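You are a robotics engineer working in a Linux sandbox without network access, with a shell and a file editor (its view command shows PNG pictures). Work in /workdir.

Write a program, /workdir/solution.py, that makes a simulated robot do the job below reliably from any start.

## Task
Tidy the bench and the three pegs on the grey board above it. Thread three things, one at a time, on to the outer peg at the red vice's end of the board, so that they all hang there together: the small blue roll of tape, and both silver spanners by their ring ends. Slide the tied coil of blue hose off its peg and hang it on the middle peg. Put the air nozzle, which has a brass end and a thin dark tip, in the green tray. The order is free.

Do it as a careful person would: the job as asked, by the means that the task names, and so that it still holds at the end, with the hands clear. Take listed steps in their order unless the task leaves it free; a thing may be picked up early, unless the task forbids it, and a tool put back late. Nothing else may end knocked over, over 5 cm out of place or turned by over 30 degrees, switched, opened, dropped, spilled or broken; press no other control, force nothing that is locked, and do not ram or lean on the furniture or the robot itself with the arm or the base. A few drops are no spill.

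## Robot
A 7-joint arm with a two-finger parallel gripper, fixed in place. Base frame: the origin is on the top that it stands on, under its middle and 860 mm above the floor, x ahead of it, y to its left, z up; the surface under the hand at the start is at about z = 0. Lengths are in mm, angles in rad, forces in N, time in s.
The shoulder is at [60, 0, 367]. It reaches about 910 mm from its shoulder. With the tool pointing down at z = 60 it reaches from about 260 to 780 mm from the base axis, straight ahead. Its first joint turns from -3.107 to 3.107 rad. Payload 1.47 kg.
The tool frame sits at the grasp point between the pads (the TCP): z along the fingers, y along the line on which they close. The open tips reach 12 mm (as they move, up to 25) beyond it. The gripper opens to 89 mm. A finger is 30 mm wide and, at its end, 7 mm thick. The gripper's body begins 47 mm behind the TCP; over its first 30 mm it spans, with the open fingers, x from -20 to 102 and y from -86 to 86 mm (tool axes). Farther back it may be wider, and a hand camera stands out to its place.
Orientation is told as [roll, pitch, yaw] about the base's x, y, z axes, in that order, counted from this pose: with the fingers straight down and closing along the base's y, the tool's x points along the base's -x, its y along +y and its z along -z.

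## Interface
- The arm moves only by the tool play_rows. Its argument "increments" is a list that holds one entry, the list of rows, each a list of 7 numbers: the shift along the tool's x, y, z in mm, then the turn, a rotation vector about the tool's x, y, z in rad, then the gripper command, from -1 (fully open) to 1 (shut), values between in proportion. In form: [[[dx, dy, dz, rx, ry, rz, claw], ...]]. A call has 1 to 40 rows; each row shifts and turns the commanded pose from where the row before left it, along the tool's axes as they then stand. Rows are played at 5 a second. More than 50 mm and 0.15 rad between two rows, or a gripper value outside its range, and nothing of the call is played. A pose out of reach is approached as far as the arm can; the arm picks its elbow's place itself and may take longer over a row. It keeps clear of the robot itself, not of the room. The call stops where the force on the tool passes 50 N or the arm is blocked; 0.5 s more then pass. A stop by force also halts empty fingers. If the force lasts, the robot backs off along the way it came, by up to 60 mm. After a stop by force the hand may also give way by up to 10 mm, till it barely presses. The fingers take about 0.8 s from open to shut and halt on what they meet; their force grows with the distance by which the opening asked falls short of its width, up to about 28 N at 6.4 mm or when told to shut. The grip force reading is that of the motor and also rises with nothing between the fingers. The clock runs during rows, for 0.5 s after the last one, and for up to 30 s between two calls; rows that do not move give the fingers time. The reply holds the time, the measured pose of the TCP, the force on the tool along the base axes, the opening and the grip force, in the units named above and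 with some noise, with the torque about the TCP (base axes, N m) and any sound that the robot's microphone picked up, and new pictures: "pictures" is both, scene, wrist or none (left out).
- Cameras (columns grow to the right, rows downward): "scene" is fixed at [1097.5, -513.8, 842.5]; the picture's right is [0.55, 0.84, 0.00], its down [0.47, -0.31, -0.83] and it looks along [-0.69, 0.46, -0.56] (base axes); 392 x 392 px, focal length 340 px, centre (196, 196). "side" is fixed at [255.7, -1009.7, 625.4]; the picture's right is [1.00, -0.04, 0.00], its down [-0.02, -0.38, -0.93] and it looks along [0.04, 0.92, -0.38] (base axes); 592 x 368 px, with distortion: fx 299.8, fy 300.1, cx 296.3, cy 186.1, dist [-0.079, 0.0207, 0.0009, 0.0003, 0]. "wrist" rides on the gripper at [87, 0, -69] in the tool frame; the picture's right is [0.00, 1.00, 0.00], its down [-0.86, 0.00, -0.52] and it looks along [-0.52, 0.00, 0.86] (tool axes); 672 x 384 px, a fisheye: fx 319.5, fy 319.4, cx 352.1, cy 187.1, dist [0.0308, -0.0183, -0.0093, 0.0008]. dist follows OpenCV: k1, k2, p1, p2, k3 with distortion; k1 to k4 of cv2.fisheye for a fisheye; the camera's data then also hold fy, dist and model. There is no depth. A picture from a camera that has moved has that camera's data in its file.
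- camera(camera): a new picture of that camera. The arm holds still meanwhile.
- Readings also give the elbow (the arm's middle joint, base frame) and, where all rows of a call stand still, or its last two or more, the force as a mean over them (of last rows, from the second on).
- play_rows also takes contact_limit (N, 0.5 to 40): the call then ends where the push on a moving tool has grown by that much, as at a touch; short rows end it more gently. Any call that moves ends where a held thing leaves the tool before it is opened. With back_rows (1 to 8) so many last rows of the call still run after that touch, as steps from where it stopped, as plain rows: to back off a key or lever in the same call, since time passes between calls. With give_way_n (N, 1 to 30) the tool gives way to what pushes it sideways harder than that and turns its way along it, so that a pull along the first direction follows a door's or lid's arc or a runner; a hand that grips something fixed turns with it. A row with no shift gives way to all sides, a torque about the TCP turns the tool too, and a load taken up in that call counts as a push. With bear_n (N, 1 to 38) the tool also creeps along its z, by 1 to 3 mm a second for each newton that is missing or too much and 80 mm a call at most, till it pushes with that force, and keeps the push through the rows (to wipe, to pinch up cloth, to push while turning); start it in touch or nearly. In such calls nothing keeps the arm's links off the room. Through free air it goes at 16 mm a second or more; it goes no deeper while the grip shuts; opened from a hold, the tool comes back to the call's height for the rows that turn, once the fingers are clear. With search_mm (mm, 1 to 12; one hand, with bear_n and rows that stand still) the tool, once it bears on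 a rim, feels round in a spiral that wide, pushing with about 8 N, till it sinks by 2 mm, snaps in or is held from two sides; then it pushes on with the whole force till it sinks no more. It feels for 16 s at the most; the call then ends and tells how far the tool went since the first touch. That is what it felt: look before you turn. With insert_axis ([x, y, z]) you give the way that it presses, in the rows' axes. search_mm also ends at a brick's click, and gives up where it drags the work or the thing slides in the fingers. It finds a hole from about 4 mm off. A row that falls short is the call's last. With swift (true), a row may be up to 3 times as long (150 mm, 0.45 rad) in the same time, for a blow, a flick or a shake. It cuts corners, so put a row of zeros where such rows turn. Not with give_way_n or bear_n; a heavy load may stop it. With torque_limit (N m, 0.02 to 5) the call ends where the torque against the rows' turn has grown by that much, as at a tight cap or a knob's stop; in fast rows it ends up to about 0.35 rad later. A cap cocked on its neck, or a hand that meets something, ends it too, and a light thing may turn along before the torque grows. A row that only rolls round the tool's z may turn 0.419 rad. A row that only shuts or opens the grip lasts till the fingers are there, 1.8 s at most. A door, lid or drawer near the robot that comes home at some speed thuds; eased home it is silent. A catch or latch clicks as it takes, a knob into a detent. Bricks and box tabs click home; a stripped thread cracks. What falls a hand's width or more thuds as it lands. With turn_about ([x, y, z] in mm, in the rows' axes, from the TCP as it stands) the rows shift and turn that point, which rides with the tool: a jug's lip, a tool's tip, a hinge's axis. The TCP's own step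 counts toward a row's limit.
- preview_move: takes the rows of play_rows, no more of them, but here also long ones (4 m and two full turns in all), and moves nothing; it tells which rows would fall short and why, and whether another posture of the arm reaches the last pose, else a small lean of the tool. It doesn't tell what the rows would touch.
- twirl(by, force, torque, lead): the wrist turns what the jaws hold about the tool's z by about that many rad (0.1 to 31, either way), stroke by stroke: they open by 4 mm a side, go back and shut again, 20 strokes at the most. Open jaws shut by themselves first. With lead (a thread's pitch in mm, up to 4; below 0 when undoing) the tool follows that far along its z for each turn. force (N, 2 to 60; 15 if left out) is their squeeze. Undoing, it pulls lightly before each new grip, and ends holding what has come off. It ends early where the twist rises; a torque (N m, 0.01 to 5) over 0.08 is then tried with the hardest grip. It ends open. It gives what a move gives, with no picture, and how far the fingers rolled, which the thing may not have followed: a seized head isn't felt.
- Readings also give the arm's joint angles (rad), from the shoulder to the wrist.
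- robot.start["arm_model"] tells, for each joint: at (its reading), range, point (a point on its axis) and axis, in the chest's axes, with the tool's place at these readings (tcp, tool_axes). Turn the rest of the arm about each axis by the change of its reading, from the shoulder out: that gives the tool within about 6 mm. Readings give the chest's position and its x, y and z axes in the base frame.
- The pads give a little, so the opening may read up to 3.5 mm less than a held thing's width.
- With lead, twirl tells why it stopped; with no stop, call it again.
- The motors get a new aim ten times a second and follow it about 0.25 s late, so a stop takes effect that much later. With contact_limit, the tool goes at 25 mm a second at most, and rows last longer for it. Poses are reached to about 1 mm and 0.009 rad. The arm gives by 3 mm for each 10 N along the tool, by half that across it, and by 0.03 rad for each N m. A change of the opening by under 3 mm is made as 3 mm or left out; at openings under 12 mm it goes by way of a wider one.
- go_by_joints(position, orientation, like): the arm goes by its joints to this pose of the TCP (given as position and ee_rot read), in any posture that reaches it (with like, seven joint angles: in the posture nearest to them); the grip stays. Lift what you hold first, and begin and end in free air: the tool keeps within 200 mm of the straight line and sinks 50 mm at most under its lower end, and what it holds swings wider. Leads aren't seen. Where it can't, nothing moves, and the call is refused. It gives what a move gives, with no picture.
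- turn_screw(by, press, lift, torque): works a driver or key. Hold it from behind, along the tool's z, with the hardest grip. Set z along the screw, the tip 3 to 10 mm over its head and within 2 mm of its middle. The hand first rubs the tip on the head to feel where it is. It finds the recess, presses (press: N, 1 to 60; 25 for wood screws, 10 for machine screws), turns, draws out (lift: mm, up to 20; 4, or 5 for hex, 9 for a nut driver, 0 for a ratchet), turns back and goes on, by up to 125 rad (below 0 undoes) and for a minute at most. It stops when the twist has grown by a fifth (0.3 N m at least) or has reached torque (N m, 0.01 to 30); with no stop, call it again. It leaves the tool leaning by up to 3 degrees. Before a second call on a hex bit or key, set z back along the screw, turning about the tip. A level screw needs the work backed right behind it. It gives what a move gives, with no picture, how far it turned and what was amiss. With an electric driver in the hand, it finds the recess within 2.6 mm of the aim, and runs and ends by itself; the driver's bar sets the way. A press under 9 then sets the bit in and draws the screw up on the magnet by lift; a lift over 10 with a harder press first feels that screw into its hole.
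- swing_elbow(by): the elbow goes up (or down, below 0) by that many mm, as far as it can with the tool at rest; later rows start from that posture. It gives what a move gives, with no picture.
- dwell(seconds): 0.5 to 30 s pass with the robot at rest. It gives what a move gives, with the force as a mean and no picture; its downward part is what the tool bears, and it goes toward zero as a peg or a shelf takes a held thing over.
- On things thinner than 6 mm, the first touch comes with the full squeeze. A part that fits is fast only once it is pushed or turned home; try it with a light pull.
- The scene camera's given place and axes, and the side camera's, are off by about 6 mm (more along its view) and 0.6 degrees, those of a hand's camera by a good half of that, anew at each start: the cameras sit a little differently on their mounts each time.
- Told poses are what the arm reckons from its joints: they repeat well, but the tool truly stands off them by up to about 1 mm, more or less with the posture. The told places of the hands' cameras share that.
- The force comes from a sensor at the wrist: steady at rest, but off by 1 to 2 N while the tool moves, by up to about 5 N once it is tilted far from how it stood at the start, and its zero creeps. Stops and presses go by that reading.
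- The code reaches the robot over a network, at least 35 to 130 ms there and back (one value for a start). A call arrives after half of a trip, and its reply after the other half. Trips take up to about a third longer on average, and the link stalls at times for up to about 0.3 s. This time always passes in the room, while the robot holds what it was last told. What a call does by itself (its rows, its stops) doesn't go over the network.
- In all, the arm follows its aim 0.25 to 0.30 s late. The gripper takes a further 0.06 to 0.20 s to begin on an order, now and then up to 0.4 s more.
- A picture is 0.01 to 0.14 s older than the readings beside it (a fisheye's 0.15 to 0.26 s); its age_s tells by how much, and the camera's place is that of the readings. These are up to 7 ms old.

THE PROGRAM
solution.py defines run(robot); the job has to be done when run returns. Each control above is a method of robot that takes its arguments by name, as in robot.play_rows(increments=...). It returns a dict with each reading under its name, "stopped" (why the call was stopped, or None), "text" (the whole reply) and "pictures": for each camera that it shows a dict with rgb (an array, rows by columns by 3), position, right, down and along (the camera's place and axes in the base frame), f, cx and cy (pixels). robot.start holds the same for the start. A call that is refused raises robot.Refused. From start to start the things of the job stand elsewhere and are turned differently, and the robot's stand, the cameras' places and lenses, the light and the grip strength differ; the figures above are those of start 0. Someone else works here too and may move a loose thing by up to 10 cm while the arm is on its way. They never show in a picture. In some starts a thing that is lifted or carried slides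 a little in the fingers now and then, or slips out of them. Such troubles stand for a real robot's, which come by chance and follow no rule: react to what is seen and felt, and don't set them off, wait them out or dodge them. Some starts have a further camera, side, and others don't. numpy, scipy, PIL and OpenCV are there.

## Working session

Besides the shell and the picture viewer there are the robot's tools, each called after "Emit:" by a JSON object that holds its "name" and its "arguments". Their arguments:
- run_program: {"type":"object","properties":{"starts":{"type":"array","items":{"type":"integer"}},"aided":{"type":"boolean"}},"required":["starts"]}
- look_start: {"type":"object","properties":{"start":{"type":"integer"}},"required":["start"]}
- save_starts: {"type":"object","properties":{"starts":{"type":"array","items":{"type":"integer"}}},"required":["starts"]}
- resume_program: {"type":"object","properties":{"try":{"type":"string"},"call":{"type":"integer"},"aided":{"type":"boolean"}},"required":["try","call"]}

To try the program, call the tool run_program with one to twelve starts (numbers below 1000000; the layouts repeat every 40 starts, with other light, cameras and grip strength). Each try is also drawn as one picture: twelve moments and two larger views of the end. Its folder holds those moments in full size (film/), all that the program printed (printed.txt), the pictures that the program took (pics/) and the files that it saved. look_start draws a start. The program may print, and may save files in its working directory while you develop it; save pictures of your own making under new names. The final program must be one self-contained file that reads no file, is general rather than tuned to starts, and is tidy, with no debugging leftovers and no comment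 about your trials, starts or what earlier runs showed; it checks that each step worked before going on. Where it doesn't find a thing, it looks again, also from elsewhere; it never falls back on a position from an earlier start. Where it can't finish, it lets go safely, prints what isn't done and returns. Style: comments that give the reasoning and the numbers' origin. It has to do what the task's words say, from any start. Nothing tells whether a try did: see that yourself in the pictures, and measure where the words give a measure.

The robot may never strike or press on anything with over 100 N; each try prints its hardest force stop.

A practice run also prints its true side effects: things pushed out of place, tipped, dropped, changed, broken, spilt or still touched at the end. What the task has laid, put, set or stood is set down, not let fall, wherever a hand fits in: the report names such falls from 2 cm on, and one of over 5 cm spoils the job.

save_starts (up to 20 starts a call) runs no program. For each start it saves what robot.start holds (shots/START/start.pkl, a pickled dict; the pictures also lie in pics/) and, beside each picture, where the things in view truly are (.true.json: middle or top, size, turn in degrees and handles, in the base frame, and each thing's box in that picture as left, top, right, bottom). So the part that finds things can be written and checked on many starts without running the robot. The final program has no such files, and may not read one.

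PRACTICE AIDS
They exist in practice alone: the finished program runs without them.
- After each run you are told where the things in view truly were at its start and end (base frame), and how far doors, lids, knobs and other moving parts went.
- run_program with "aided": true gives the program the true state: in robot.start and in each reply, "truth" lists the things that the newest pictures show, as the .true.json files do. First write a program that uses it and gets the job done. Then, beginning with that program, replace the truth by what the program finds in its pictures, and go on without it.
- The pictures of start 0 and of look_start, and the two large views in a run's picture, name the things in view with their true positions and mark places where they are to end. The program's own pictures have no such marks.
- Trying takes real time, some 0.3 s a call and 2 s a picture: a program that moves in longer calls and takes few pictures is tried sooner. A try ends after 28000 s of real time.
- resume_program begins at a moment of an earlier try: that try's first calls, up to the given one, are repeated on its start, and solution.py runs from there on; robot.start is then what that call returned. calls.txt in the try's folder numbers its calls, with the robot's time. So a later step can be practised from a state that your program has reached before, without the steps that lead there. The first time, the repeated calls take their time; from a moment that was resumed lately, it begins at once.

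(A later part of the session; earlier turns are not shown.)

```bash
cd /workdir && cat src/70_grips.py; sed -n 1,215p src/80_job.py
```

```text
# ------------------------------------------------------- ways to grip, to put down and to hang

TOOL_DOWN = np.diag([1.0, -1.0, -1.0])  # the tool's axes in the frame of a thing that it grips from above
WIDTHS = {SPANNER: (7, 17), NOZZLE: (7, 20), TAPE: (54, 66)}  # the opening reads so on a good grip
DETOUR = 3.0  # the cost of having to shift a thing before it can be gripped for good


class Way:
    """A straight-line path of the tool, what it costs, and the shape of the hand on it."""

    def __init__(self, cost, path, hand, **notes):
        self.cost, self.path, self.hand = cost, path, hand
        self.poses = path[:1] + through(path, 30, 1.0)
        self.postures, self.crowded = [], 0
        vars(self).update(notes)

    def spheres(self):
        return np.array([placed(pose, self.hand[:, :3]) for pose in self.poses]), self.hand[:, 3]

    def passes(self, pose):
        """Whether the tool comes within 25 mm and 20 degrees of that pose."""
        return any(np.linalg.norm(position - pose[0]) < 25 and np.linalg.norm(turn_between(axes, pose[1])) < 20 * DEG
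                   for position, axes in self.poses)


def crowding(clutter, centres, radii):
    """What it costs to bring spheres that near to the clutter: nothing from 15 mm on, steeply more about touching."""
    gap = clutter(centres, radii).min(initial=15) if clutter else 15
    return float(np.interp(gap, [-100, -5, 5, 15], [25, 8, 1.5, 0]))


def carried(shape, held):
    """The spheres of a thing whose frame in the tool's is held."""
    spheres = shape.spheres()
    return np.column_stack([placed(held, spheres[:, :3]), spheres[:, 3]])


def held_as(shape, along, lean, flipped):
    """The frame, in the tool's, of a thing gripped that far along it by fingertips 1 mm above the bench.

    A lean above zero points the fingers toward the camera's side, and one corner of them comes lowest.
    """
    axes = turn(UP * np.pi * flipped) @ TOOL_DOWN @ turn([0, lean, 0])
    tip = tip_reach(np.mean(WIDTHS[shape]))
    pinch = axes @ [-np.clip(lean / (30 * DEG), -1, 1) * 12, 0, tip]
    lowest = min((axes @ [x, 0, tip])[2] for x in (-15, 15))
    return invert((np.array([along - pinch[0], 0, 1 - lowest]), axes))


def grips(shape):
    """Ways to hold a thing, as (cost, its frame in the tool's, whether it can be hung or laid so)."""
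    # A spanner is hung with its ring on the camera's side, far enough from the fingers to be seen
    # whole. The nozzle's brass end is the better one to see.
    alongs = {SPANNER: (20, 35, 5, -15, -45), NOZZLE: (0, 22, -17), TAPE: (0,)}[shape]
    for (k, along), lean, flipped in itertools.product(enumerate(alongs), (0, 15, -15, 30, -30, 45, 57), (0, 1)):
        if not (flipped and shape is TAPE):
            fit = shape is not SPANNER or (not flipped and along > 0 and lean >= -15)
            yield 0.4 * k + abs(lean) / 20 + 0.7 * flipped, held_as(shape, along, lean * DEG, flipped), fit


def approaches(pose, back, hand, board, tight):
    """Paths down to a pose on the bench, with their costs; back is the way that the fingers leave it."""
    # At the top the camera has to see what lies below, so the fingers lean a little toward its side.
    axes = pose[1] @ turn([0, max(0, 8 * DEG - np.arcsin(pose[1][2, 0])), 0])
    height = TRANSIT_Z + 25 - (hand[:, :3] @ axes[2] - hand[:, 3]).min()

    def above(low):
        return np.array([*low[0][:2], height]), axes

    near = moved(pose, 70 * back)
    yield 0.0, [above(near), near, pose]
    if board and board.gaps(above(near)[0], False) < 160:  # the hand comes in under the pegs
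        yield 0.3, [moved(above(near), -100 * board.into), near, pose]
    if np.linalg.norm(pose[0][:2]) < 330:  # a thing that reaches under the plate is first drawn out
        out = 70 * unit((pose[0] - np.clip(pose[0], PLATE[0], PLATE[1])) * [1, 1, 0] + 1e-3 * pose[0] * [1, 1, 0])
        low = moved(pose, 26 * back)  # so that the fingertips pass over it on the way in
        for cost, wide in ((0.6, 1), (0.9, 2.2)):  # the wider way keeps the hand from the shoulder
            yield cost, [above(moved(near, wide * out)), moved(near, out), moved(low, out), low, pose]
    if tight:  # among tall things it may come in from any side
        for angle, far in itertools.product(range(0, 360, 45), (60, 130)):
            yield 0.4 + far / 200, [above(moved(near, far * heading(angle * DEG))), near, pose]


def ways_to_grip(shape, frame, board, tight):
    """The ways to grip a lying thing.

    The nozzle turns to pads that meet it askew; the flat spanner only to upright ones, as others ride over it.
    """
    skews = np.arange(0, 360, 20) if shape is TAPE else np.array([0, 20, -20])
    for (cost, held, fit), skew in itertools.product(grips(shape), skews * DEG):
        askew, grip = 0 if shape is TAPE else abs(skew), invert(held)
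        if shape is SPANNER and askew and grip[1][2, 2] > -0.999:
            continue
        opening = min(WIDTHS[shape][1] / np.cos(askew) + 30 * np.tan(askew) + (7 if tight else 16), OPEN - 4)
        pinch = np.array([(grip[0] + grip[1][:, 2] * tip_reach(10))[0] * (askew > 0), 0, 0])  # it turns about this
        pose = compose(frame, compose((pinch - turn(UP * skew) @ pinch, turn(UP * skew)), grip))
        hand = np.vstack([hand_spheres(opening), carried(shape, held)])
        for extra, path in approaches(pose, -pose[1][:, 2], hand, board, tight):
            yield Way(cost + extra + askew / (10 * DEG) + DETOUR * (not fit), path, hand,
                      held=held, fit=fit, opening=opening)


def ways_to_rake(shape, frame, board, tight):
    """The ways to set the open fingers down behind a long thing and to draw it, broadside on, along the bench.

    Leaning like a hoe, they reach under the robot's plate and under the board, where no grip has room.
    Of a thing that lies close along something, the shut fingers swing out an end that juts.
    """
    alongs = (0, 0.3, -0.3, 0.7, -0.7) if tight else (0, 0.3, -0.3)
    for side, skew, along, lean in itertools.product((90, -90), (0, 25, -25), alongs, (0, 30, 45, 55, -30)):
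        opening = 50 if abs(along) < 0.5 else 8
        hand = hand_spheres(opening)
        out = frame[1] @ heading((side + skew) * DEG)
        axes = tool_axes(-UP, out if lean < 0 else -out) @ turn([0, lean * DEG, 0])
        corner = axes @ [15 if lean < 0 else -15, 0, tip_reach(opening)]  # the lowest one, which goes first
        behind = 14 + shape.thickness * np.tan(abs(lean) * DEG) + (opening / 2 + 11) * np.tan(abs(skew) * DEG)
        pose = (placed(frame, [along * shape.radius, 0, 0]) - behind * out - corner, axes)
        for extra, path in approaches(pose, -axes[:, 2], hand, board, tight):
            yield Way(DETOUR + 1.5 + extra + abs(skew) / 25 + 3 * abs(along) + abs(lean) / 40,
                      path + [moved(pose, (behind + 70) * out)], hand, held=None, fit=False, opening=opening)


def ways_to_put(shape, held, frames, board, tight=False):
    """The ways to bring a held thing straight down to one of these (cost, frame)."""
    opening = WIDTHS[shape][1] + 8
    hand = np.vstack([hand_spheres(opening), carried(shape, held)])
    for cost, frame in frames:
        for extra, path in approaches(compose(frame, invert(held)), UP, hand, board, tight):
            yield Way(cost + extra, path, hand, frame=frame, held=held, opening=opening)


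def places_in_tray(tray):
    """The nozzle is as long as the tray is wide, so it goes along a diagonal; being round, it may be rolled."""
    for diagonal, aside, roll, pitch in itertools.product((42, 138, 222, 318), (0, 6, -6),
                                                          (0, 15, -15, 30, -30, 42, -42), (0, 9, -9)):
        axes = tray[1] @ turn(UP * (diagonal + aside) * DEG) @ turn([0, pitch * DEG, 0]) @ turn([roll * DEG, 0, 0])
        middle = tray[0] + UP * (11 + 50 * np.sin(abs(pitch) * DEG))  # the floor is 3 thick, the nozzle's radius 8
        yield abs(aside) / 10 + abs(roll) / 15 + abs(pitch) / 5, (middle - 8 * axes[:, 2], axes)


def tray_gaps(tray, centres):
    """Distances to the tray's walls."""
    x, y, z = np.moveaxis((centres - tray[0]) @ tray[1], -1, 0)
    return np.hypot(np.maximum(np.abs(tray_outline(x, y) + 1.5) - 1.5, 0), np.maximum(z - TRAY.thickness, 0))


def hole_in(shape, held):
    """The frame of a held thing's hole: x points up when it hangs, z back out of the board."""
    return compose(held, (np.array([RING_X if shape is SPANNER else 0, 0, shape.thickness / 2]), np.eye(3)))


def threading(hole, bend, into, depth, roll=0.0):
    """The tool's poses that lead a hole along a peg's axis, from before the board to that far behind the bend.

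    The hole is square to the rod, nearly so to the tip, and halfway between at the bend.
    """
    tip, level = tip_direction(into), tool_axes(-into, UP) @ turn(UP * roll)
    across = np.cross(UP, into)
    # From the first station the camera sees the hole against the plain board above the peg.
    stations = [(bend - 75 * into + 80 * UP, 0), (bend + (TIP_LENGTH + 16) * tip, 30),
                (bend + (TIP_LENGTH - 5) * tip, 30), (bend + 0.5 * UP, 18), (bend + 8 * into, 5),
                (bend + depth * into, 0)]
    return [compose((point, turn(across * pitch * DEG) @ level), invert(hole)) for point, pitch in stations]

# ------------------------------------------------------------------------------------ the job

SURE = {SPANNER: 0.55, TAPE: 0.68, NOZZLE: 0.63, TRAY: 0.55}  # look-alikes score about 0.1 less at the most
SURE_OF_RING = 0.62
TO_HANG = {SPANNER: 2, TAPE: 1}


class Worker:
    """Knows the room, plans the arm's ways through it and backs out of those that fail."""

    def __init__(self, robot):
        self.arm = Arm(robot)
        self.eye = Eye(self.arm)
        self.board = None
        self.coil = None       # its centre and the level direction into the board
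        self.way = None        # the way that the tool is on, if it has left free air
        self.blocked = []      # the tool's poses where ways were given up

    def room(self, low=False, near=False):
        """The gaps of spheres to the room: low lets them down to the bench, near between the pegs."""
        def gaps(centres, radii):
            if self.board:
                ahead = self.board.gaps(centres, near)
            elif self.coil:
                ahead = (self.coil[0] - centres) @ self.coil[1] - 90
            else:  # nothing is known yet, so the arm stays about as close as it started
                ahead = 470 - np.linalg.norm(centres[..., :2], axis=-1)
            floor = np.where(radii > 15, 0, -99) if low else TRANSIT_Z  # fingers and loads may touch the bench
            bumps = [np.linalg.norm(centres - bump, axis=-1) - 20 for bump in self.arm.bumps]
            return np.minimum.reduce([ahead, centres[..., 2] - floor, *bumps]) - radii
        return gaps

    def visit(self, pose, near=False):
        """Goes to a pose in free air; False if it cannot be reached."""
        room, self.way = self.room(near=near), None
        return self.arm.travel(self.arm.postures([pose], room), room)

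    def choose(self, ways, room, clutter=None, surcharge=lambda way: 0, enough=5):
        """The best few of the ways that the arm can go, best first; nearness to clutter only costs.

        The surcharge takes long to work out, so only the most promising ways are asked for it.
        """
        queue, bare = [], len(hand_spheres(OPEN))
        for way in ways:
            centres, radii = way.spheres()
            if min(room(centres, radii).min(), clear_of_stand(centres, radii).min()) > 0:
                # Fingers, hand and load count by themselves, or a close neighbour of the thing would hide all else.
                part = np.where(np.arange(len(radii)) < bare, radii > 8, 2)
                fingers, way.crowded, load = (crowding(clutter, centres[:, part == k], radii[part == k])
                                              for k in range(3))
                cost = way.cost + way.crowded + 0.6 * fingers + 0.3 * load + 6 * sum(map(way.passes, self.blocked))
                heapq.heappush(queue, (cost, len(queue), way))
        good = []
        while queue and len(good) < enough:
            cost, number, way = heapq.heappop(queue)
            extra = surcharge(way)
            if extra:
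                heapq.heappush(queue, (cost + extra, number, way))
                continue
            way.postures = self.arm.postures(way.path, room, way.hand, seeds=40)
            if way.postures:
                centres, radii = self.arm.model.spheres(way.postures[0][2], way.hand)
                links = slice(Kinematics.FOREARM.start, Kinematics.HAND)
                crowded = crowding(clutter, centres[:, links], radii[links])
                way.crowded = max(way.crowded, crowded)
                good.append((cost + way.postures[0][0] + crowded, way))
        return [way for _, way in sorted(good, key=lambda g: g[0])]

    def begin(self, ways, room):
        """Goes to the start of the first of these ways that can be come to, and gives that way."""
        self.way = None
        for way in ways:
            if self.arm.travel(self.arm.postures(way.path, room, way.hand, seeds=200) or way.postures, self.room()):
                self.way = way
                return way
        raise Failed("the arm has no way there")

    def let_go(self, opening):
        self.arm.set_opening(opening)
        self.arm.load = NO_LOAD


class BoardWorker(Worker):
    """Finds the board and its pegs, and moves the coil."""

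    def find_coil(self):
        self.coil = find_coil(self.eye.look())
        self.arm.set_opening(8)  # open fingers would stand in the way near the pegs
        axis = self.arm.model.shoulder * [1, 1, 0]
        first = bearing(self.arm.pose[0] - axis)
        for (height, pitch), aside in itertools.product(((680, 20), (560, 0)), (0, 65, -65, 130, -130, 180)):
            azimuth = first + aside * DEG
            place = axis + 270 * heading(azimuth) + height * UP
            if not self.coil and self.visit(camera_pose(place, azimuth, pitch * DEG)):
                self.coil = find_coil(self.eye.look())
        if not self.coil:
            raise Failed("the coil is not to be seen")

    def find_board(self):
        """The coil shows where the board is; the free pegs stand in a row with it."""
        self.find_coil()
        views = []
        for aside, back, up in ((0, 260, 200), (240, 230, 160), (-240, 230, 160), (120, 240, 100), (-120, 240, 100)):
            centre, into = self.coil
            place = centre + aside * np.cross(into, UP) - back * into + up * UP
            if not self.visit(camera_pose(place, bearing(into), 12 * DEG)):
                continue
            views.append(self.eye.look())
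            self.coil = refit_coil(views, centre, into, 25)[:2]
            pegs = pegs_beside([views[0], views[-1]], *self.coil)[:2] if len(views) > 1 else []
            if len(pegs) == 2 and np.linalg.norm(pegs[1] + self.coil[0] - 2 * pegs[0]) < 100:  # evenly spaced
                (middle, outer), into, _, _ = fit_pegs(views, pegs, self.coil[1], self.eye.mount)
                self.board = Board([2 * middle - outer, middle, outer], into)
                return self.measure_peg(2, views)
        raise Failed("the two free pegs are not to be seen")

    def measure_peg(self, index, views=()):
        """Looks at an outer peg from close by and from several sides, which also gives the camera's mount."""
        board, close = self.board, []
        self.arm.set_opening(8)
        for aside, up in ((-40, 20), (-40, 45), (0, 40), (40, 45), (40, 20), (-20, 25), (20, 25), (-55, 30), (55, 30)):
            azimuth = bearing(board.into) + aside * DEG
            place = board.bends[index] + 140 * (UP * np.sin(up * DEG) - heading(azimuth) * np.cos(up * DEG))
            pose = camera_pose(place, azimuth - aside * DEG / 2, (up - 20) * DEG)
            if len(close) < 5 and self.visit(pose, near=True):
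                close.append(self.eye.look())
        bends, into, mount, misses = fit_pegs([*views, *close], board.bends[[1, index]], board.into, None)
        if sum(miss < 1.5 for miss in misses[1]) < 3:
            raise Failed("the peg could not be measured")
        board.bends[[1, index]], self.eye.mount = bends, mount
        self.board = Board(board.bends, into)

    def look_at_coil(self):
        """Measures the coil from two sides; gives the peg that it hangs on, or None."""
        (centre, _), views, into = self.coil, [], self.board.into
        for aside, back in ((0, 190), (25, 190), (-25, 190), (45, 170), (-45, 170)):
            azimuth = bearing(into) + aside * DEG
            if len(views) < 2 and self.visit(camera_pose(centre - back * heading(azimuth) + 110 * UP, azimuth, 0)):
                views.append(self.eye.look())
        for bend in sorted(self.board.bends, key=lambda bend: np.linalg.norm(bend - centre)):
            guess = bend + into * ROD_LENGTH / 2 - UP * COIL_SAG
            *coil, quality = refit_coil(views, *refit_coil(views, guess, into, 30)[:2])
            if quality > 0.7 and np.linalg.norm(coil[0] - guess) < ROD_LENGTH / 2 + 8:
                self.coil = tuple(coil)
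                return int(np.argmin(np.linalg.norm(self.board.bends - bend, axis=1)))
        return None

    def ways_for_coil(self, hung):
        """Ways that grip the coil, lift it off its peg, and bring it round and down to that centre."""
        (centre, normal), into = self.coil, self.board.into
        # It hangs by the inside of its top turn; 28 mm higher, a peg's tip passes well inside it.
        lift = 28 * UP
        out, before = (c + lift - into * ((c - self.board.bends[1]) @ into + 55) for c in (centre, hung))
        stations = (centre - 110 * into, centre, centre + lift, out, before, hung + lift, hung, hung - 110 * into)
        # The bundle is gripped at a side, where the coil's weight cannot tip it, and just off the ties.
        for at, pitch, yaw in itertools.product((25, -25, 155, 205), (0, 20, -20, 40), (0, 20, -20)):
            radial = np.cross(normal, UP) * np.cos(at * DEG) + UP * np.sin(at * DEG)
            axes = tool_axes(normal, UP - radial * radial[2]) @ turn([yaw * DEG, 0, 0]) @ turn([0, -pitch * DEG, 0])
            path = [(station + COIL_RADIUS * radial - 10 * axes[:, 2], axes) for station in stations]
            yield Way(abs(pitch) / 20 + abs(yaw) / 10, path, hand_spheres(44), opening=44, before=before)

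    def back_off(self):
        """Makes the way out a straight one from the board, which leaves what hangs there alone."""
        depth = (self.arm.pose[0] - self.board.bends[1]) @ self.board.into
        self.way.path = [moved(self.arm.pose, -max(depth + 85, 20) * self.board.into), self.arm.pose]

    def move_coil(self):
        arm, room = self.arm, self.room(near=True)
        peg = self.look_at_coil()
        if peg == 1:
            return
        if peg is None:
            raise Failed("the coil is on no peg")
        hung = self.board.bends[1] + self.board.into * ROD_LENGTH / 2 - UP * COIL_SAG
        arm.set_opening(44)
        way = self.begin(self.choose(self.ways_for_coil(hung), room), room)
        try:
            arm.go(way.path[1:2], step=8, contact_limit=4)
            if not 3 < arm.set_opening(0) < 16:
                raise Failed("the fingers missed the coil")
            arm.go(way.path[2:5], step=6, contact_limit=5)
            self.hang_coil(way)
        except Failed:
            if arm.claw > 0.99 and arm.opening > 3:  # still held, so it goes back to where it hung
                arm.retrace(way.path[1:7], step=6, contact_limit=8)
            raise
        finally:
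            self.let_go(way.opening)
            self.back_off()
        arm.retrace(way.path, step=12)
        self.coil = (hung, self.board.into)
        if self.look_at_coil() != 1:
            raise Failed("the coil is not seen on the middle peg")

    def hang_coil(self, way):
        """From before the middle peg, brings the held coil over its tip and lowers it till it rests."""
        arm, slid = self.arm, np.zeros(3)
        for _ in range(3):
            now, _, quality = refit_coil([self.eye.look()], way.before + slid, self.coil[1], 25)
            slid = now - way.before if quality > 0.4 else slid
            path = [moved(pose, -slid) for pose in (way.path[4], way.path[5], moved(way.path[6], 8 * UP))]
            if not arm.follow(path, step=5, contact_limit=4):
                if arm.touch(-22 * UP, 1.2, 2) and arm.opening > 3:
                    return
            if arm.opening < 3:
                raise Failed("the coil has slipped out of the fingers")
            arm.retrace(way.path[4:5] + path, step=6)
        raise Failed("the coil did not come to rest on the middle peg")


class BenchWorker(BoardWorker):
    """Finds the things on the bench, takes them up and puts them down."""

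    def __init__(self, robot):
```

```bash
cd /workdir && sed -n 215,645p src/80_job.py
```

```text
    def __init__(self, robot):
        super().__init__(robot)
        self.bench = Bench()
        self.seen = {shape: [] for shape in SURE}  # (score, frame) of what lies there, the next to take first
        self.shape = self.held = None              # what the hand holds, and its frame in the tool's
        self.lost_at = {}                          # where each kind of thing was last known to be
        self.studied = []                          # the places that have been looked at from all round
        self.nozzle_laid = False                   # whether the hand has set it down in the tray

    def forget(self, shape, frame):
        self.seen[shape] = [s for s in self.seen[shape] if not overlap(shape, frame, s[1][0])]

    def scan(self):
        """Looks, notes all that shows on the bench, and forgets what has left bare mat in its place."""
        if not self.shape and self.arm.claw > -1:
            self.arm.set_opening(OPEN)  # which takes the fingers out of the middle of the picture
        view = self.eye.look()
        self.bench.add(view)
        bare = material(view, "bare") * view.shows()
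        for shape in SURE:
            self.seen[shape] = [(score, frame) for score, frame in self.seen[shape]
                                if view.sample(bare, placed(frame, shape.spheres()[:, :3])).mean() < 0.85]
            for score, frame in find_lying(view, shape):
                rivals = [s for s, f in self.seen[shape] if overlap(shape, frame, f[0])]
                if score > max([SURE[shape]] + rivals):
                    self.forget(shape, frame)
                    self.seen[shape] = sorted(self.seen[shape] + [(score, frame)], key=lambda s: -s[0])

    def survey(self, enough, aside=0.0):
        """Looks over the bench, round the robot from the board on, till enough() says so."""
        axis = self.arm.model.shoulder * [1, 1, 0]
        first = bearing(self.board.into if self.board else self.arm.pose[0] - axis)
        sense = np.sign(np.cross(self.board.into, self.board.across)[2]) if self.board else 1
        for k, turned in enumerate((45, 90, 135, 0, -45, 180, -90, -135)):
            if k >= 3 and enough():
                break
            azimuth = first + sense * (turned * DEG + aside)
            # The camera looks 31 degrees back toward the robot; the fingers lean out to make up for it.
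            for radius, pitch in ((400, 80), (620, 60))[::-1 if k % 2 else 1]:
                places = (axis + (radius - nearer) * heading(azimuth) + 490 * UP for nearer in (0, 80, 160))
                if any(self.visit(camera_pose(place, azimuth, pitch * DEG)) for place in places):
                    self.scan()

    def look_round(self, point, enough):
        """Looks down at a place of the bench, from up to three sides, till enough() says so."""
        outward, looks = bearing(point - self.arm.model.shoulder), 0
        for back, aside in ((0, 0), (150, 0), (100, 170), (100, -170), (250, 100), (250, -100), (330, 0), (-150, 0)):
            place = point * [1, 1, 0] + turn(UP * outward) @ [-back, aside, 420]
            pitch = 70 * DEG - np.arctan2(back, 420)
            if any(self.visit(camera_pose(place, outward + yaw * DEG, pitch)) for yaw in (0, 50, -50)):
                self.scan()
                looks += 1
                if enough() or looks == 3:
                    break

    def locate(self, shape):
        """The frame of a thing of that shape; if none is known, it is looked for."""
        if not self.seen[shape] and shape in self.lost_at:
            self.look_round(self.lost_at[shape], lambda: self.seen[shape])
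        for aside in (0, 22 * DEG):
            if not self.seen[shape]:
                self.survey(lambda: self.seen[shape], aside)
        if not self.seen[shape]:
            raise Missing(f"no {shape.name} is to be seen on the bench")
        return self.seen[shape][0][1]

    def spot(self, view, shape, frame):
        """Finds a thing again, which may have been moved by 10 cm; notes and gives its frame now, or None."""
        self.bench.add(view)
        self.forget(shape, frame)
        self.lost_at[shape] = frame[0]
        found = [f for f in find_lying(view, shape, frame[0], 130) if f[0] > SURE[shape]]
        if not found:
            return None
        score, frame = min(found, key=lambda f: np.linalg.norm(f[1][0] - frame[0]))
        self.forget(shape, frame)
        self.seen[shape].insert(0, (score, frame))
        return frame

    def clutter(self, without=None):
        """The gaps of spheres to what stands on the bench; of the tray, only its walls count."""
        trays = [frame for _, frame in self.seen[TRAY]]
        gaps = self.bench.clutter([(shape, frame, 0 if frame is without or shape is TRAY else shape.thickness)
                                   for shape, seen in self.seen.items() for _, frame in seen])
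        return lambda centres, radii: np.minimum.reduce(
            [gaps(centres, radii)] + [tray_gaps(tray, centres) - radii for tray in trays])

    def aim(self, way, shape, frame, allowed, hidden):
        """Looks, and corrects a way to where its thing lies now; gives that frame, or None if it is far off.

        If more than that share of the thing is hidden, the picture cannot tell and the way stays.
        """
        view = self.eye.look()
        if 1 - in_sight(view, placed(frame, shape.spheres()[:, :3])).mean() > hidden:
            return frame
        now = self.spot(view, shape, frame)
        if now is None:
            return None
        change = displacement(shape, frame, now)
        if np.linalg.norm(now[0] - frame[0]) > allowed or abs(bearing(change[1][:, 0])) > 8 * DEG:
            return None
        way.path[1:] = [compose(change, pose) for pose in way.path[1:]]
        return now

    def come_to(self, shape, plan):
        """Goes down to just above a thing, on one of the ways that plan(its frame, tight) gives with their room.

        Someone may move the thing meanwhile, so it is looked at from the top of the way and again from close by.
        """
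        for _ in range(7):
            frame = self.locate(shape)
            tight = any(np.linalg.norm(place - frame[0]) < 100 for place in self.studied)
            ways, room = plan(frame, tight)
            if not tight and (not ways or ways[0].crowded > 1.5 or any(map(ways[0].passes, self.blocked))):
                self.studied.append(frame[0])  # more views cut the clutter down to its true size
                self.look_round(frame[0], lambda: False)
                continue
            way = self.begin(ways, room)
            frame = self.aim(way, shape, frame, 6, hidden=0.4)
            if frame:
                if not self.shape:
                    self.arm.set_opening(way.opening)
                self.arm.go(way.path[1:2], step=10, contact_limit=5)
                if self.aim(way, shape, frame, 9, hidden=0.6):
                    return way
                self.arm.go(way.path[:1], step=15)
                if not self.seen[shape]:
                    self.blocked.append(way.path[-1])
        raise Failed(f"the {shape.name} was never where it had been seen")

    def settle(self, path, sink=0.0):
        """Follows a path down till it touches, which is expected sink below its end; gives how much higher it was."""
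        arm = self.arm
        if not (arm.follow(path[:-1] + [moved(path[-1], (9 - sink) * UP)], step=6, contact_limit=4)
                or arm.touch(-30 * UP, 1.5, 2.5)):
            raise Failed("nothing was felt where the bench should be")
        return arm.pose[0][2] - path[-1][0][2] + sink

    def holds(self):
        return bool(self.shape) and WIDTHS[self.shape][0] < self.arm.opening < WIDTHS[self.shape][1]

    def let_go(self, opening):
        super().let_go(opening)
        self.shape = self.held = None

    def check_grip(self):
        """Looks how the held thing sits in the fingers now; True if the picture showed it."""
        view = self.eye.look()
        if not self.holds():
            raise Failed(f"the {self.shape.name} has slipped out of the fingers")
        if self.shape is SPANNER:
            score, held = fit_ring(view, self.held)
        else:
            score, frame = refine(view, self.shape, compose(view.pose, self.held), 16)
            held = compose(invert(view.pose), frame)
        sure = score > (SURE_OF_RING if self.shape is SPANNER else SURE[self.shape])
        if sure:
            self.held, self.arm.load = held, carried(self.shape, held)
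        return sure

    def awkwardness(self, place):
        """The arm is most at ease about 450 mm from its shoulder."""
        return abs(np.linalg.norm((place - self.arm.model.shoulder)[:2]) - 450) / 100

    def useful_rakes(self, shape, frame, clutter, tight):
        """The ways to rake a thing that leave it on the bench, with the cost of where they take it."""
        spheres = shape.spheres()
        for way in ways_to_rake(shape, frame, self.board, tight) if shape is not TAPE else ():
            draw = 75 * unit(way.path[-1][0] - way.path[-2][0])
            swept = np.array([placed(moved(frame, share * draw), spheres[:, :3]) for share in (0.3, 0.65, 1)])
            way.cost += 2 * (self.awkwardness(frame[0] + draw) - self.awkwardness(frame[0]))
            way.cost += crowding(clutter, swept, spheres[:, 3])
            if self.bench.on_top(swept[-1]).all():
                yield way

    def rake(self, shape, way):
        arm, draw = self.arm, way.path[-1][0] - way.path[-2][0]
        if self.settle(way.path[2:-1]) > 4:
            raise Failed(f"the fingers came down on something behind the {shape.name}")
        arm.follow([moved(arm.pose, 1.5 * UP)])
        if arm.touch(draw, 5, 6):
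            self.blocked.append(arm.pose)
        arm.go([moved(arm.pose, 25 * UP - 5 * unit(draw)), *way.path[1::-1]], step=12, contact_limit=8)
        self.way, frame = None, self.seen[shape].pop(0)[1]
        self.look_round(frame[0] + draw, lambda: any(np.linalg.norm(f[0] - frame[0]) < 150 for _, f in self.seen[shape]))

    def grip(self, shape, way):
        arm = self.arm
        # The fingertips move forward as they close; open, they touch the bench that much lower.
        sink = 1 - (tip_reach(np.mean(WIDTHS[shape])) - tip_reach(way.opening)) * way.path[-1][1][2, 2]
        if self.settle(way.path[2:], sink) > 11:  # it may lie on a rag or in the tray
            raise Failed(f"the fingers came down on something beside the {shape.name}")
        arm.follow([moved(arm.pose, max(sink, 1) * UP)])
        if not WIDTHS[shape][0] < arm.shut() < WIDTHS[shape][1]:
            raise Failed(f"the fingers stand {arm.opening:.0f} mm apart, so they have not got the {shape.name}")
        self.seen[shape].pop(0)
        self.shape, self.held, arm.load = shape, way.held, carried(shape, way.held)
        arm.go(way.path[-2:0:-1], step=8, contact_limit=8)
        self.check_grip()
        arm.go(way.path[:1], step=15)

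    def set_down(self, way, leeway):
        """Lowers the held thing and lets it go, unless it meets something more than leeway too early."""
        if self.settle(way.path[2:]) > leeway:
            raise Failed(f"the {self.shape.name} met something before it was down")
        self.seen[self.shape].insert(0, (0.0, way.frame))
        self.let_go(way.opening)
        self.arm.go(way.path[-2::-1], step=15)

    def lay_aside(self):
        """Lays the held thing where there is room to grip it in any way."""
        shape, room = self.shape, self.room(low=True)
        frames = [(self.awkwardness(place), lying(place, yaw * DEG)) for yaw in range(0, 360, 45)
                  for place in sorted(self.bench.free_places(shape.radius + 15), key=self.awkwardness)[:32:2]]
        way = self.begin(self.choose(ways_to_put(shape, self.held, frames, self.board), room, self.clutter()), room)
        self.arm.go(way.path[1:2], step=10, contact_limit=5)
        self.set_down(way, 35)  # it may have pivoted in the fingers, so that one end hangs low

    def take(self, shape, usable):
        """Takes a thing up in a grip that usable(its frame in the tool's) accepts.

        Where it lies too awkwardly for that, it is first raked into the open, or gripped anyhow and laid there.
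        """
        room, verdicts = self.room(low=True), {}

        def surcharge(way):
            if way.fit:
                key = way.held[0].tobytes() + way.held[1].tobytes()
                if key not in verdicts:
                    verdicts[key] = usable(way.held)
                way.fit = verdicts[key]
                return 0 if way.fit else DETOUR
            return 0

        def plan(frame, tight):
            self.arm.set_opening(OPEN)
            clutter = self.clutter(frame)
            ways = [*ways_to_grip(shape, frame, self.board, tight), *self.useful_rakes(shape, frame, clutter, tight)]
            return self.choose(ways, room, clutter, surcharge), room

        for _ in range(4):
            way = self.come_to(shape, plan)
            if way.held is None:
                self.rake(shape, way)
                continue
            self.grip(shape, way)
            if way.fit:
                return
            self.lay_aside()
        raise Failed(f"the {shape.name} cannot be gripped as it has to be")

    def ways_into_tray(self, tray, held, tight=False, clutter=None, enough=1):
        def room(centres, radii):
            return np.minimum(self.room(low=True)(centres, radii), tray_gaps(tray, centres) - radii)

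        ways = ways_to_put(NOZZLE, held, places_in_tray(tray), self.board, tight)
        return self.choose(ways, room, clutter, enough=enough), room

    def nozzle_in_tray(self):
        """Looks whether the nozzle lies in the tray, with both its ends inside the walls."""
        self.seen[NOZZLE] = []
        self.look_round(self.locate(TRAY)[0], lambda: self.seen[NOZZLE])
        tray = invert(self.locate(TRAY))
        ends = [placed(compose(tray, frame), [[-45, 0, 0], [45, 0, 0]]) for _, frame in self.seen[NOZZLE]]
        return any((tray_outline(end[:, 0], end[:, 1]) < 0).all() for end in ends)

    def tidy_nozzle(self):
        """One that has merely fallen into the tray is taken up and set down properly."""
        if self.nozzle_laid and self.nozzle_in_tray():
            return
        self.nozzle_laid, tray = False, self.locate(TRAY)
        self.take(NOZZLE, lambda held: bool(self.ways_into_tray(tray, held)[0]))
        way = self.come_to(TRAY, lambda tray, tight: self.ways_into_tray(tray, self.held, tight, self.clutter(), 5))
        self.check_grip()
        way.path[1:] = [compose(compose(pose, way.held), invert(self.held)) for pose in way.path[1:]]
        self.set_down(way, 12)  # on the tray's rim it would touch 27 mm early
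        self.nozzle_laid = True
        if not self.nozzle_in_tray():
            raise Failed("the nozzle is not seen in the tray")


class Job(BenchWorker):
    """Threads things on to the peg, and sees the whole job through."""

    def __init__(self, robot):
        super().__init__(robot)
        self.peg = None                       # the index of the peg at the vice's end
        self.hung = dict.fromkeys(TO_HANG, 0)
        self.counted = True                   # whether the peg has been looked at since the hand was there

    def choose_peg(self):
        if self.bench.vice[1] is None:
            self.survey(lambda: self.bench.vice[1] is not None, 22 * DEG)
        if self.bench.vice[1] is None:
            raise Missing("the red vice is not to be seen")
        peg = 2 if (self.bench.vice[1] - self.board.bends[1]) @ self.board.across > 0 else 0
        if peg == 0:  # the other one was measured when the board was found
            self.measure_peg(peg)
        self.peg = peg

    def ways_to_hang(self, shape, held, depth, enough=1):
        hand, bend = hand_spheres(WIDTHS[shape][1] + 10), self.board.bends[self.peg]
        ways = [Way(abs(roll) / 10, threading(hole_in(shape, held), bend, self.board.into, depth, roll * DEG), hand,
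                    roll=roll * DEG, opening=WIDTHS[shape][1] + 14)
                for roll in ((0, 12, -12) if shape is SPANNER else (0, 25, -25, 60, -60))]
        return self.choose(ways, self.room(near=True), enough=enough)

    def thread(self, depth):
        """Leads the held thing on to the peg and lowers it till it rests there."""
        arm, shape, bend, into = self.arm, self.shape, self.board.bends[self.peg], self.board.into
        way = self.begin(self.ways_to_hang(shape, self.held, depth, 3), self.room(near=True))
        play = (RING_RADII if shape is SPANNER else TAPE_RADII)[0] - ROD_RADIUS
        self.counted = False
        for _ in range(3):
            if not self.check_grip() and shape is SPANNER:
                raise Failed("the spanner's ring is not to be seen in the hand")
            hole = hole_in(shape, self.held)
            way.path[1:] = threading(hole, bend, into, depth, way.roll)[1:]
            arm.go(way.path[1:2], step=10, contact_limit=4)
            arm.follow(way.path[2:], step=2.5, angle=0.05, contact_limit=3)
            # Well past the bend, it may stop at what hangs there. It is round the rod if it cannot
            # sink by more than its play.
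            if self.holds() and (compose(arm.pose, hole)[0] - bend) @ into > 10:
                if arm.touch(-(play + 6) * UP, 1.0, 2) and self.holds():
                    return
            if not self.holds():
                self.back_off()
                raise Failed(f"the {shape.name} has slipped out of the fingers")
            arm.retrace(way.path, step=4, angle=0.06, contact_limit=12)
        raise Failed(f"the {shape.name} does not go on to the peg")

    def look_at_peg(self):
        """Counts what hangs on the peg; a count other than the expected one has to show twice."""
        bend, into, counts = self.board.bends[self.peg], self.board.into, []
        outer = np.sign(np.cross(into, UP) @ (bend - self.board.bends[1]))
        for aside in (42, -42, 34, -34):
            azimuth = bearing(into) + outer * aside * DEG
            place = bend + 30 * into - 210 * heading(azimuth)
            if any(self.visit(camera_pose(place, azimuth, pitch * DEG)) for pitch in (-8, 0)):
                view = self.eye.look()
                counts.append({SPANNER: spanners_hanging(view, bend, into), TAPE: tape_hanging(view, bend, into)})
                if counts[-1] == self.hung or counts[-1] in counts[:-1]:
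                    self.hung = counts[-1]
                    break
        for shape, wanted in TO_HANG.items():  # what still shows on the bench does not hang
            if self.hung[shape] + len(self.seen[shape]) > wanted:
                places, self.seen[shape] = [frame[0] for _, frame in self.seen[shape]], []
                for place in places:
                    self.look_round(place, lambda: True)
                plain = sum(score > SURE[shape] + 0.1 for score, _ in self.seen[shape])
                self.hung[shape] = min(self.hung[shape], max(wanted - plain, 0))
        self.counted = True

    def hang(self, shape, wanted):
        """Sees to it that so many things of that shape hang on the peg."""
        if self.peg is None:
            self.choose_peg()
        if not self.counted:
            self.look_at_peg()
        if self.hung[shape] >= wanted:
            return
        # Each thing goes 4 mm before the last; the first stays clear of the peg's flange, and the tape
        # goes no deeper than keeps the peg's tip out of the palm.
        back = ROD_LENGTH - 13 - sum(n * (other.thickness + 4) for other, n in self.hung.items())
        depth = min(back - shape.thickness / 2, 34 if shape is TAPE else ROD_LENGTH)
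        self.take(shape, lambda held: bool(self.ways_to_hang(shape, held, depth)))
        self.thread(depth)
        self.let_go(self.way.opening)
        self.hung[shape] += 1
        self.back_off()
        self.arm.retrace(self.way.path, step=10)
        self.look_at_peg()
        if self.hung[shape] < wanted:
            raise Failed(f"the {shape.name} is not seen on the peg")

    def recover(self):
        """After a failed step: backs out into free air, lays down what is held, looks for what has fallen."""
        arm, way = self.arm, self.way
        arm.rest()
        fallen, place = None if self.holds() else self.shape, arm.pose[0]
        if way and not fallen:
            self.blocked.append(arm.pose)
        if not self.holds() and arm.claw > 0.99:
            self.let_go(way.opening if way else OPEN)
        if way:
            arm.retrace(way.path, step=8, contact_limit=15)
            self.way = None
        if self.holds():
            self.lay_aside()
        if fallen:
            known, self.lost_at[fallen] = len(self.seen[fallen]), place
            self.look_round(place, lambda: len(self.seen[fallen]) > known)

    def attempt(self, step, *arguments):
        """Tries a step, again after a failure; gives None, or why it could not be done."""
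        patience = 18
        while patience > 0:
            try:
                if self.way or self.shape:
                    self.recover()
                step(*arguments)
                self.way = None
                return None
            except Missing as failure:
                return str(failure)
            except (Failed, self.arm.robot.Refused) as failure:
                reason = str(failure)
                patience -= 1 if self.shape and not self.holds() else 3  # a slip is only bad luck
        return reason

    def work(self):
        """Does each step, then goes over them again, as each looks first whether it is done and still holds."""
        no_board = self.attempt(self.find_board)
        steps = {"the coil on the middle peg": (self.move_coil,), "the nozzle in the tray": (self.tidy_nozzle,),
                 "a spanner on the peg": (self.hang, SPANNER, 1), "both spanners on the peg": (self.hang, SPANNER, 2),
                 "the tape on the peg": (self.hang, TAPE, 1)}
        for _ in range(2):
            undone = {}
            for goal, (step, *arguments) in steps.items():
                if step == self.tidy_nozzle and not any(self.seen.values()):
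                    self.attempt(self.survey, lambda: len(self.seen[SPANNER]) > 1 and all(self.seen.values()))
                undone[goal] = step != self.tidy_nozzle and no_board or self.attempt(step, *arguments)
            self.counted = self.peg is None
        self.attempt(lambda: None)  # backs out and lays down, should the last step have failed
        for goal, reason in undone.items():
            if reason:
                print(f"Not done: {goal} ({reason})")


def run(robot):
    Job(robot).work()
```

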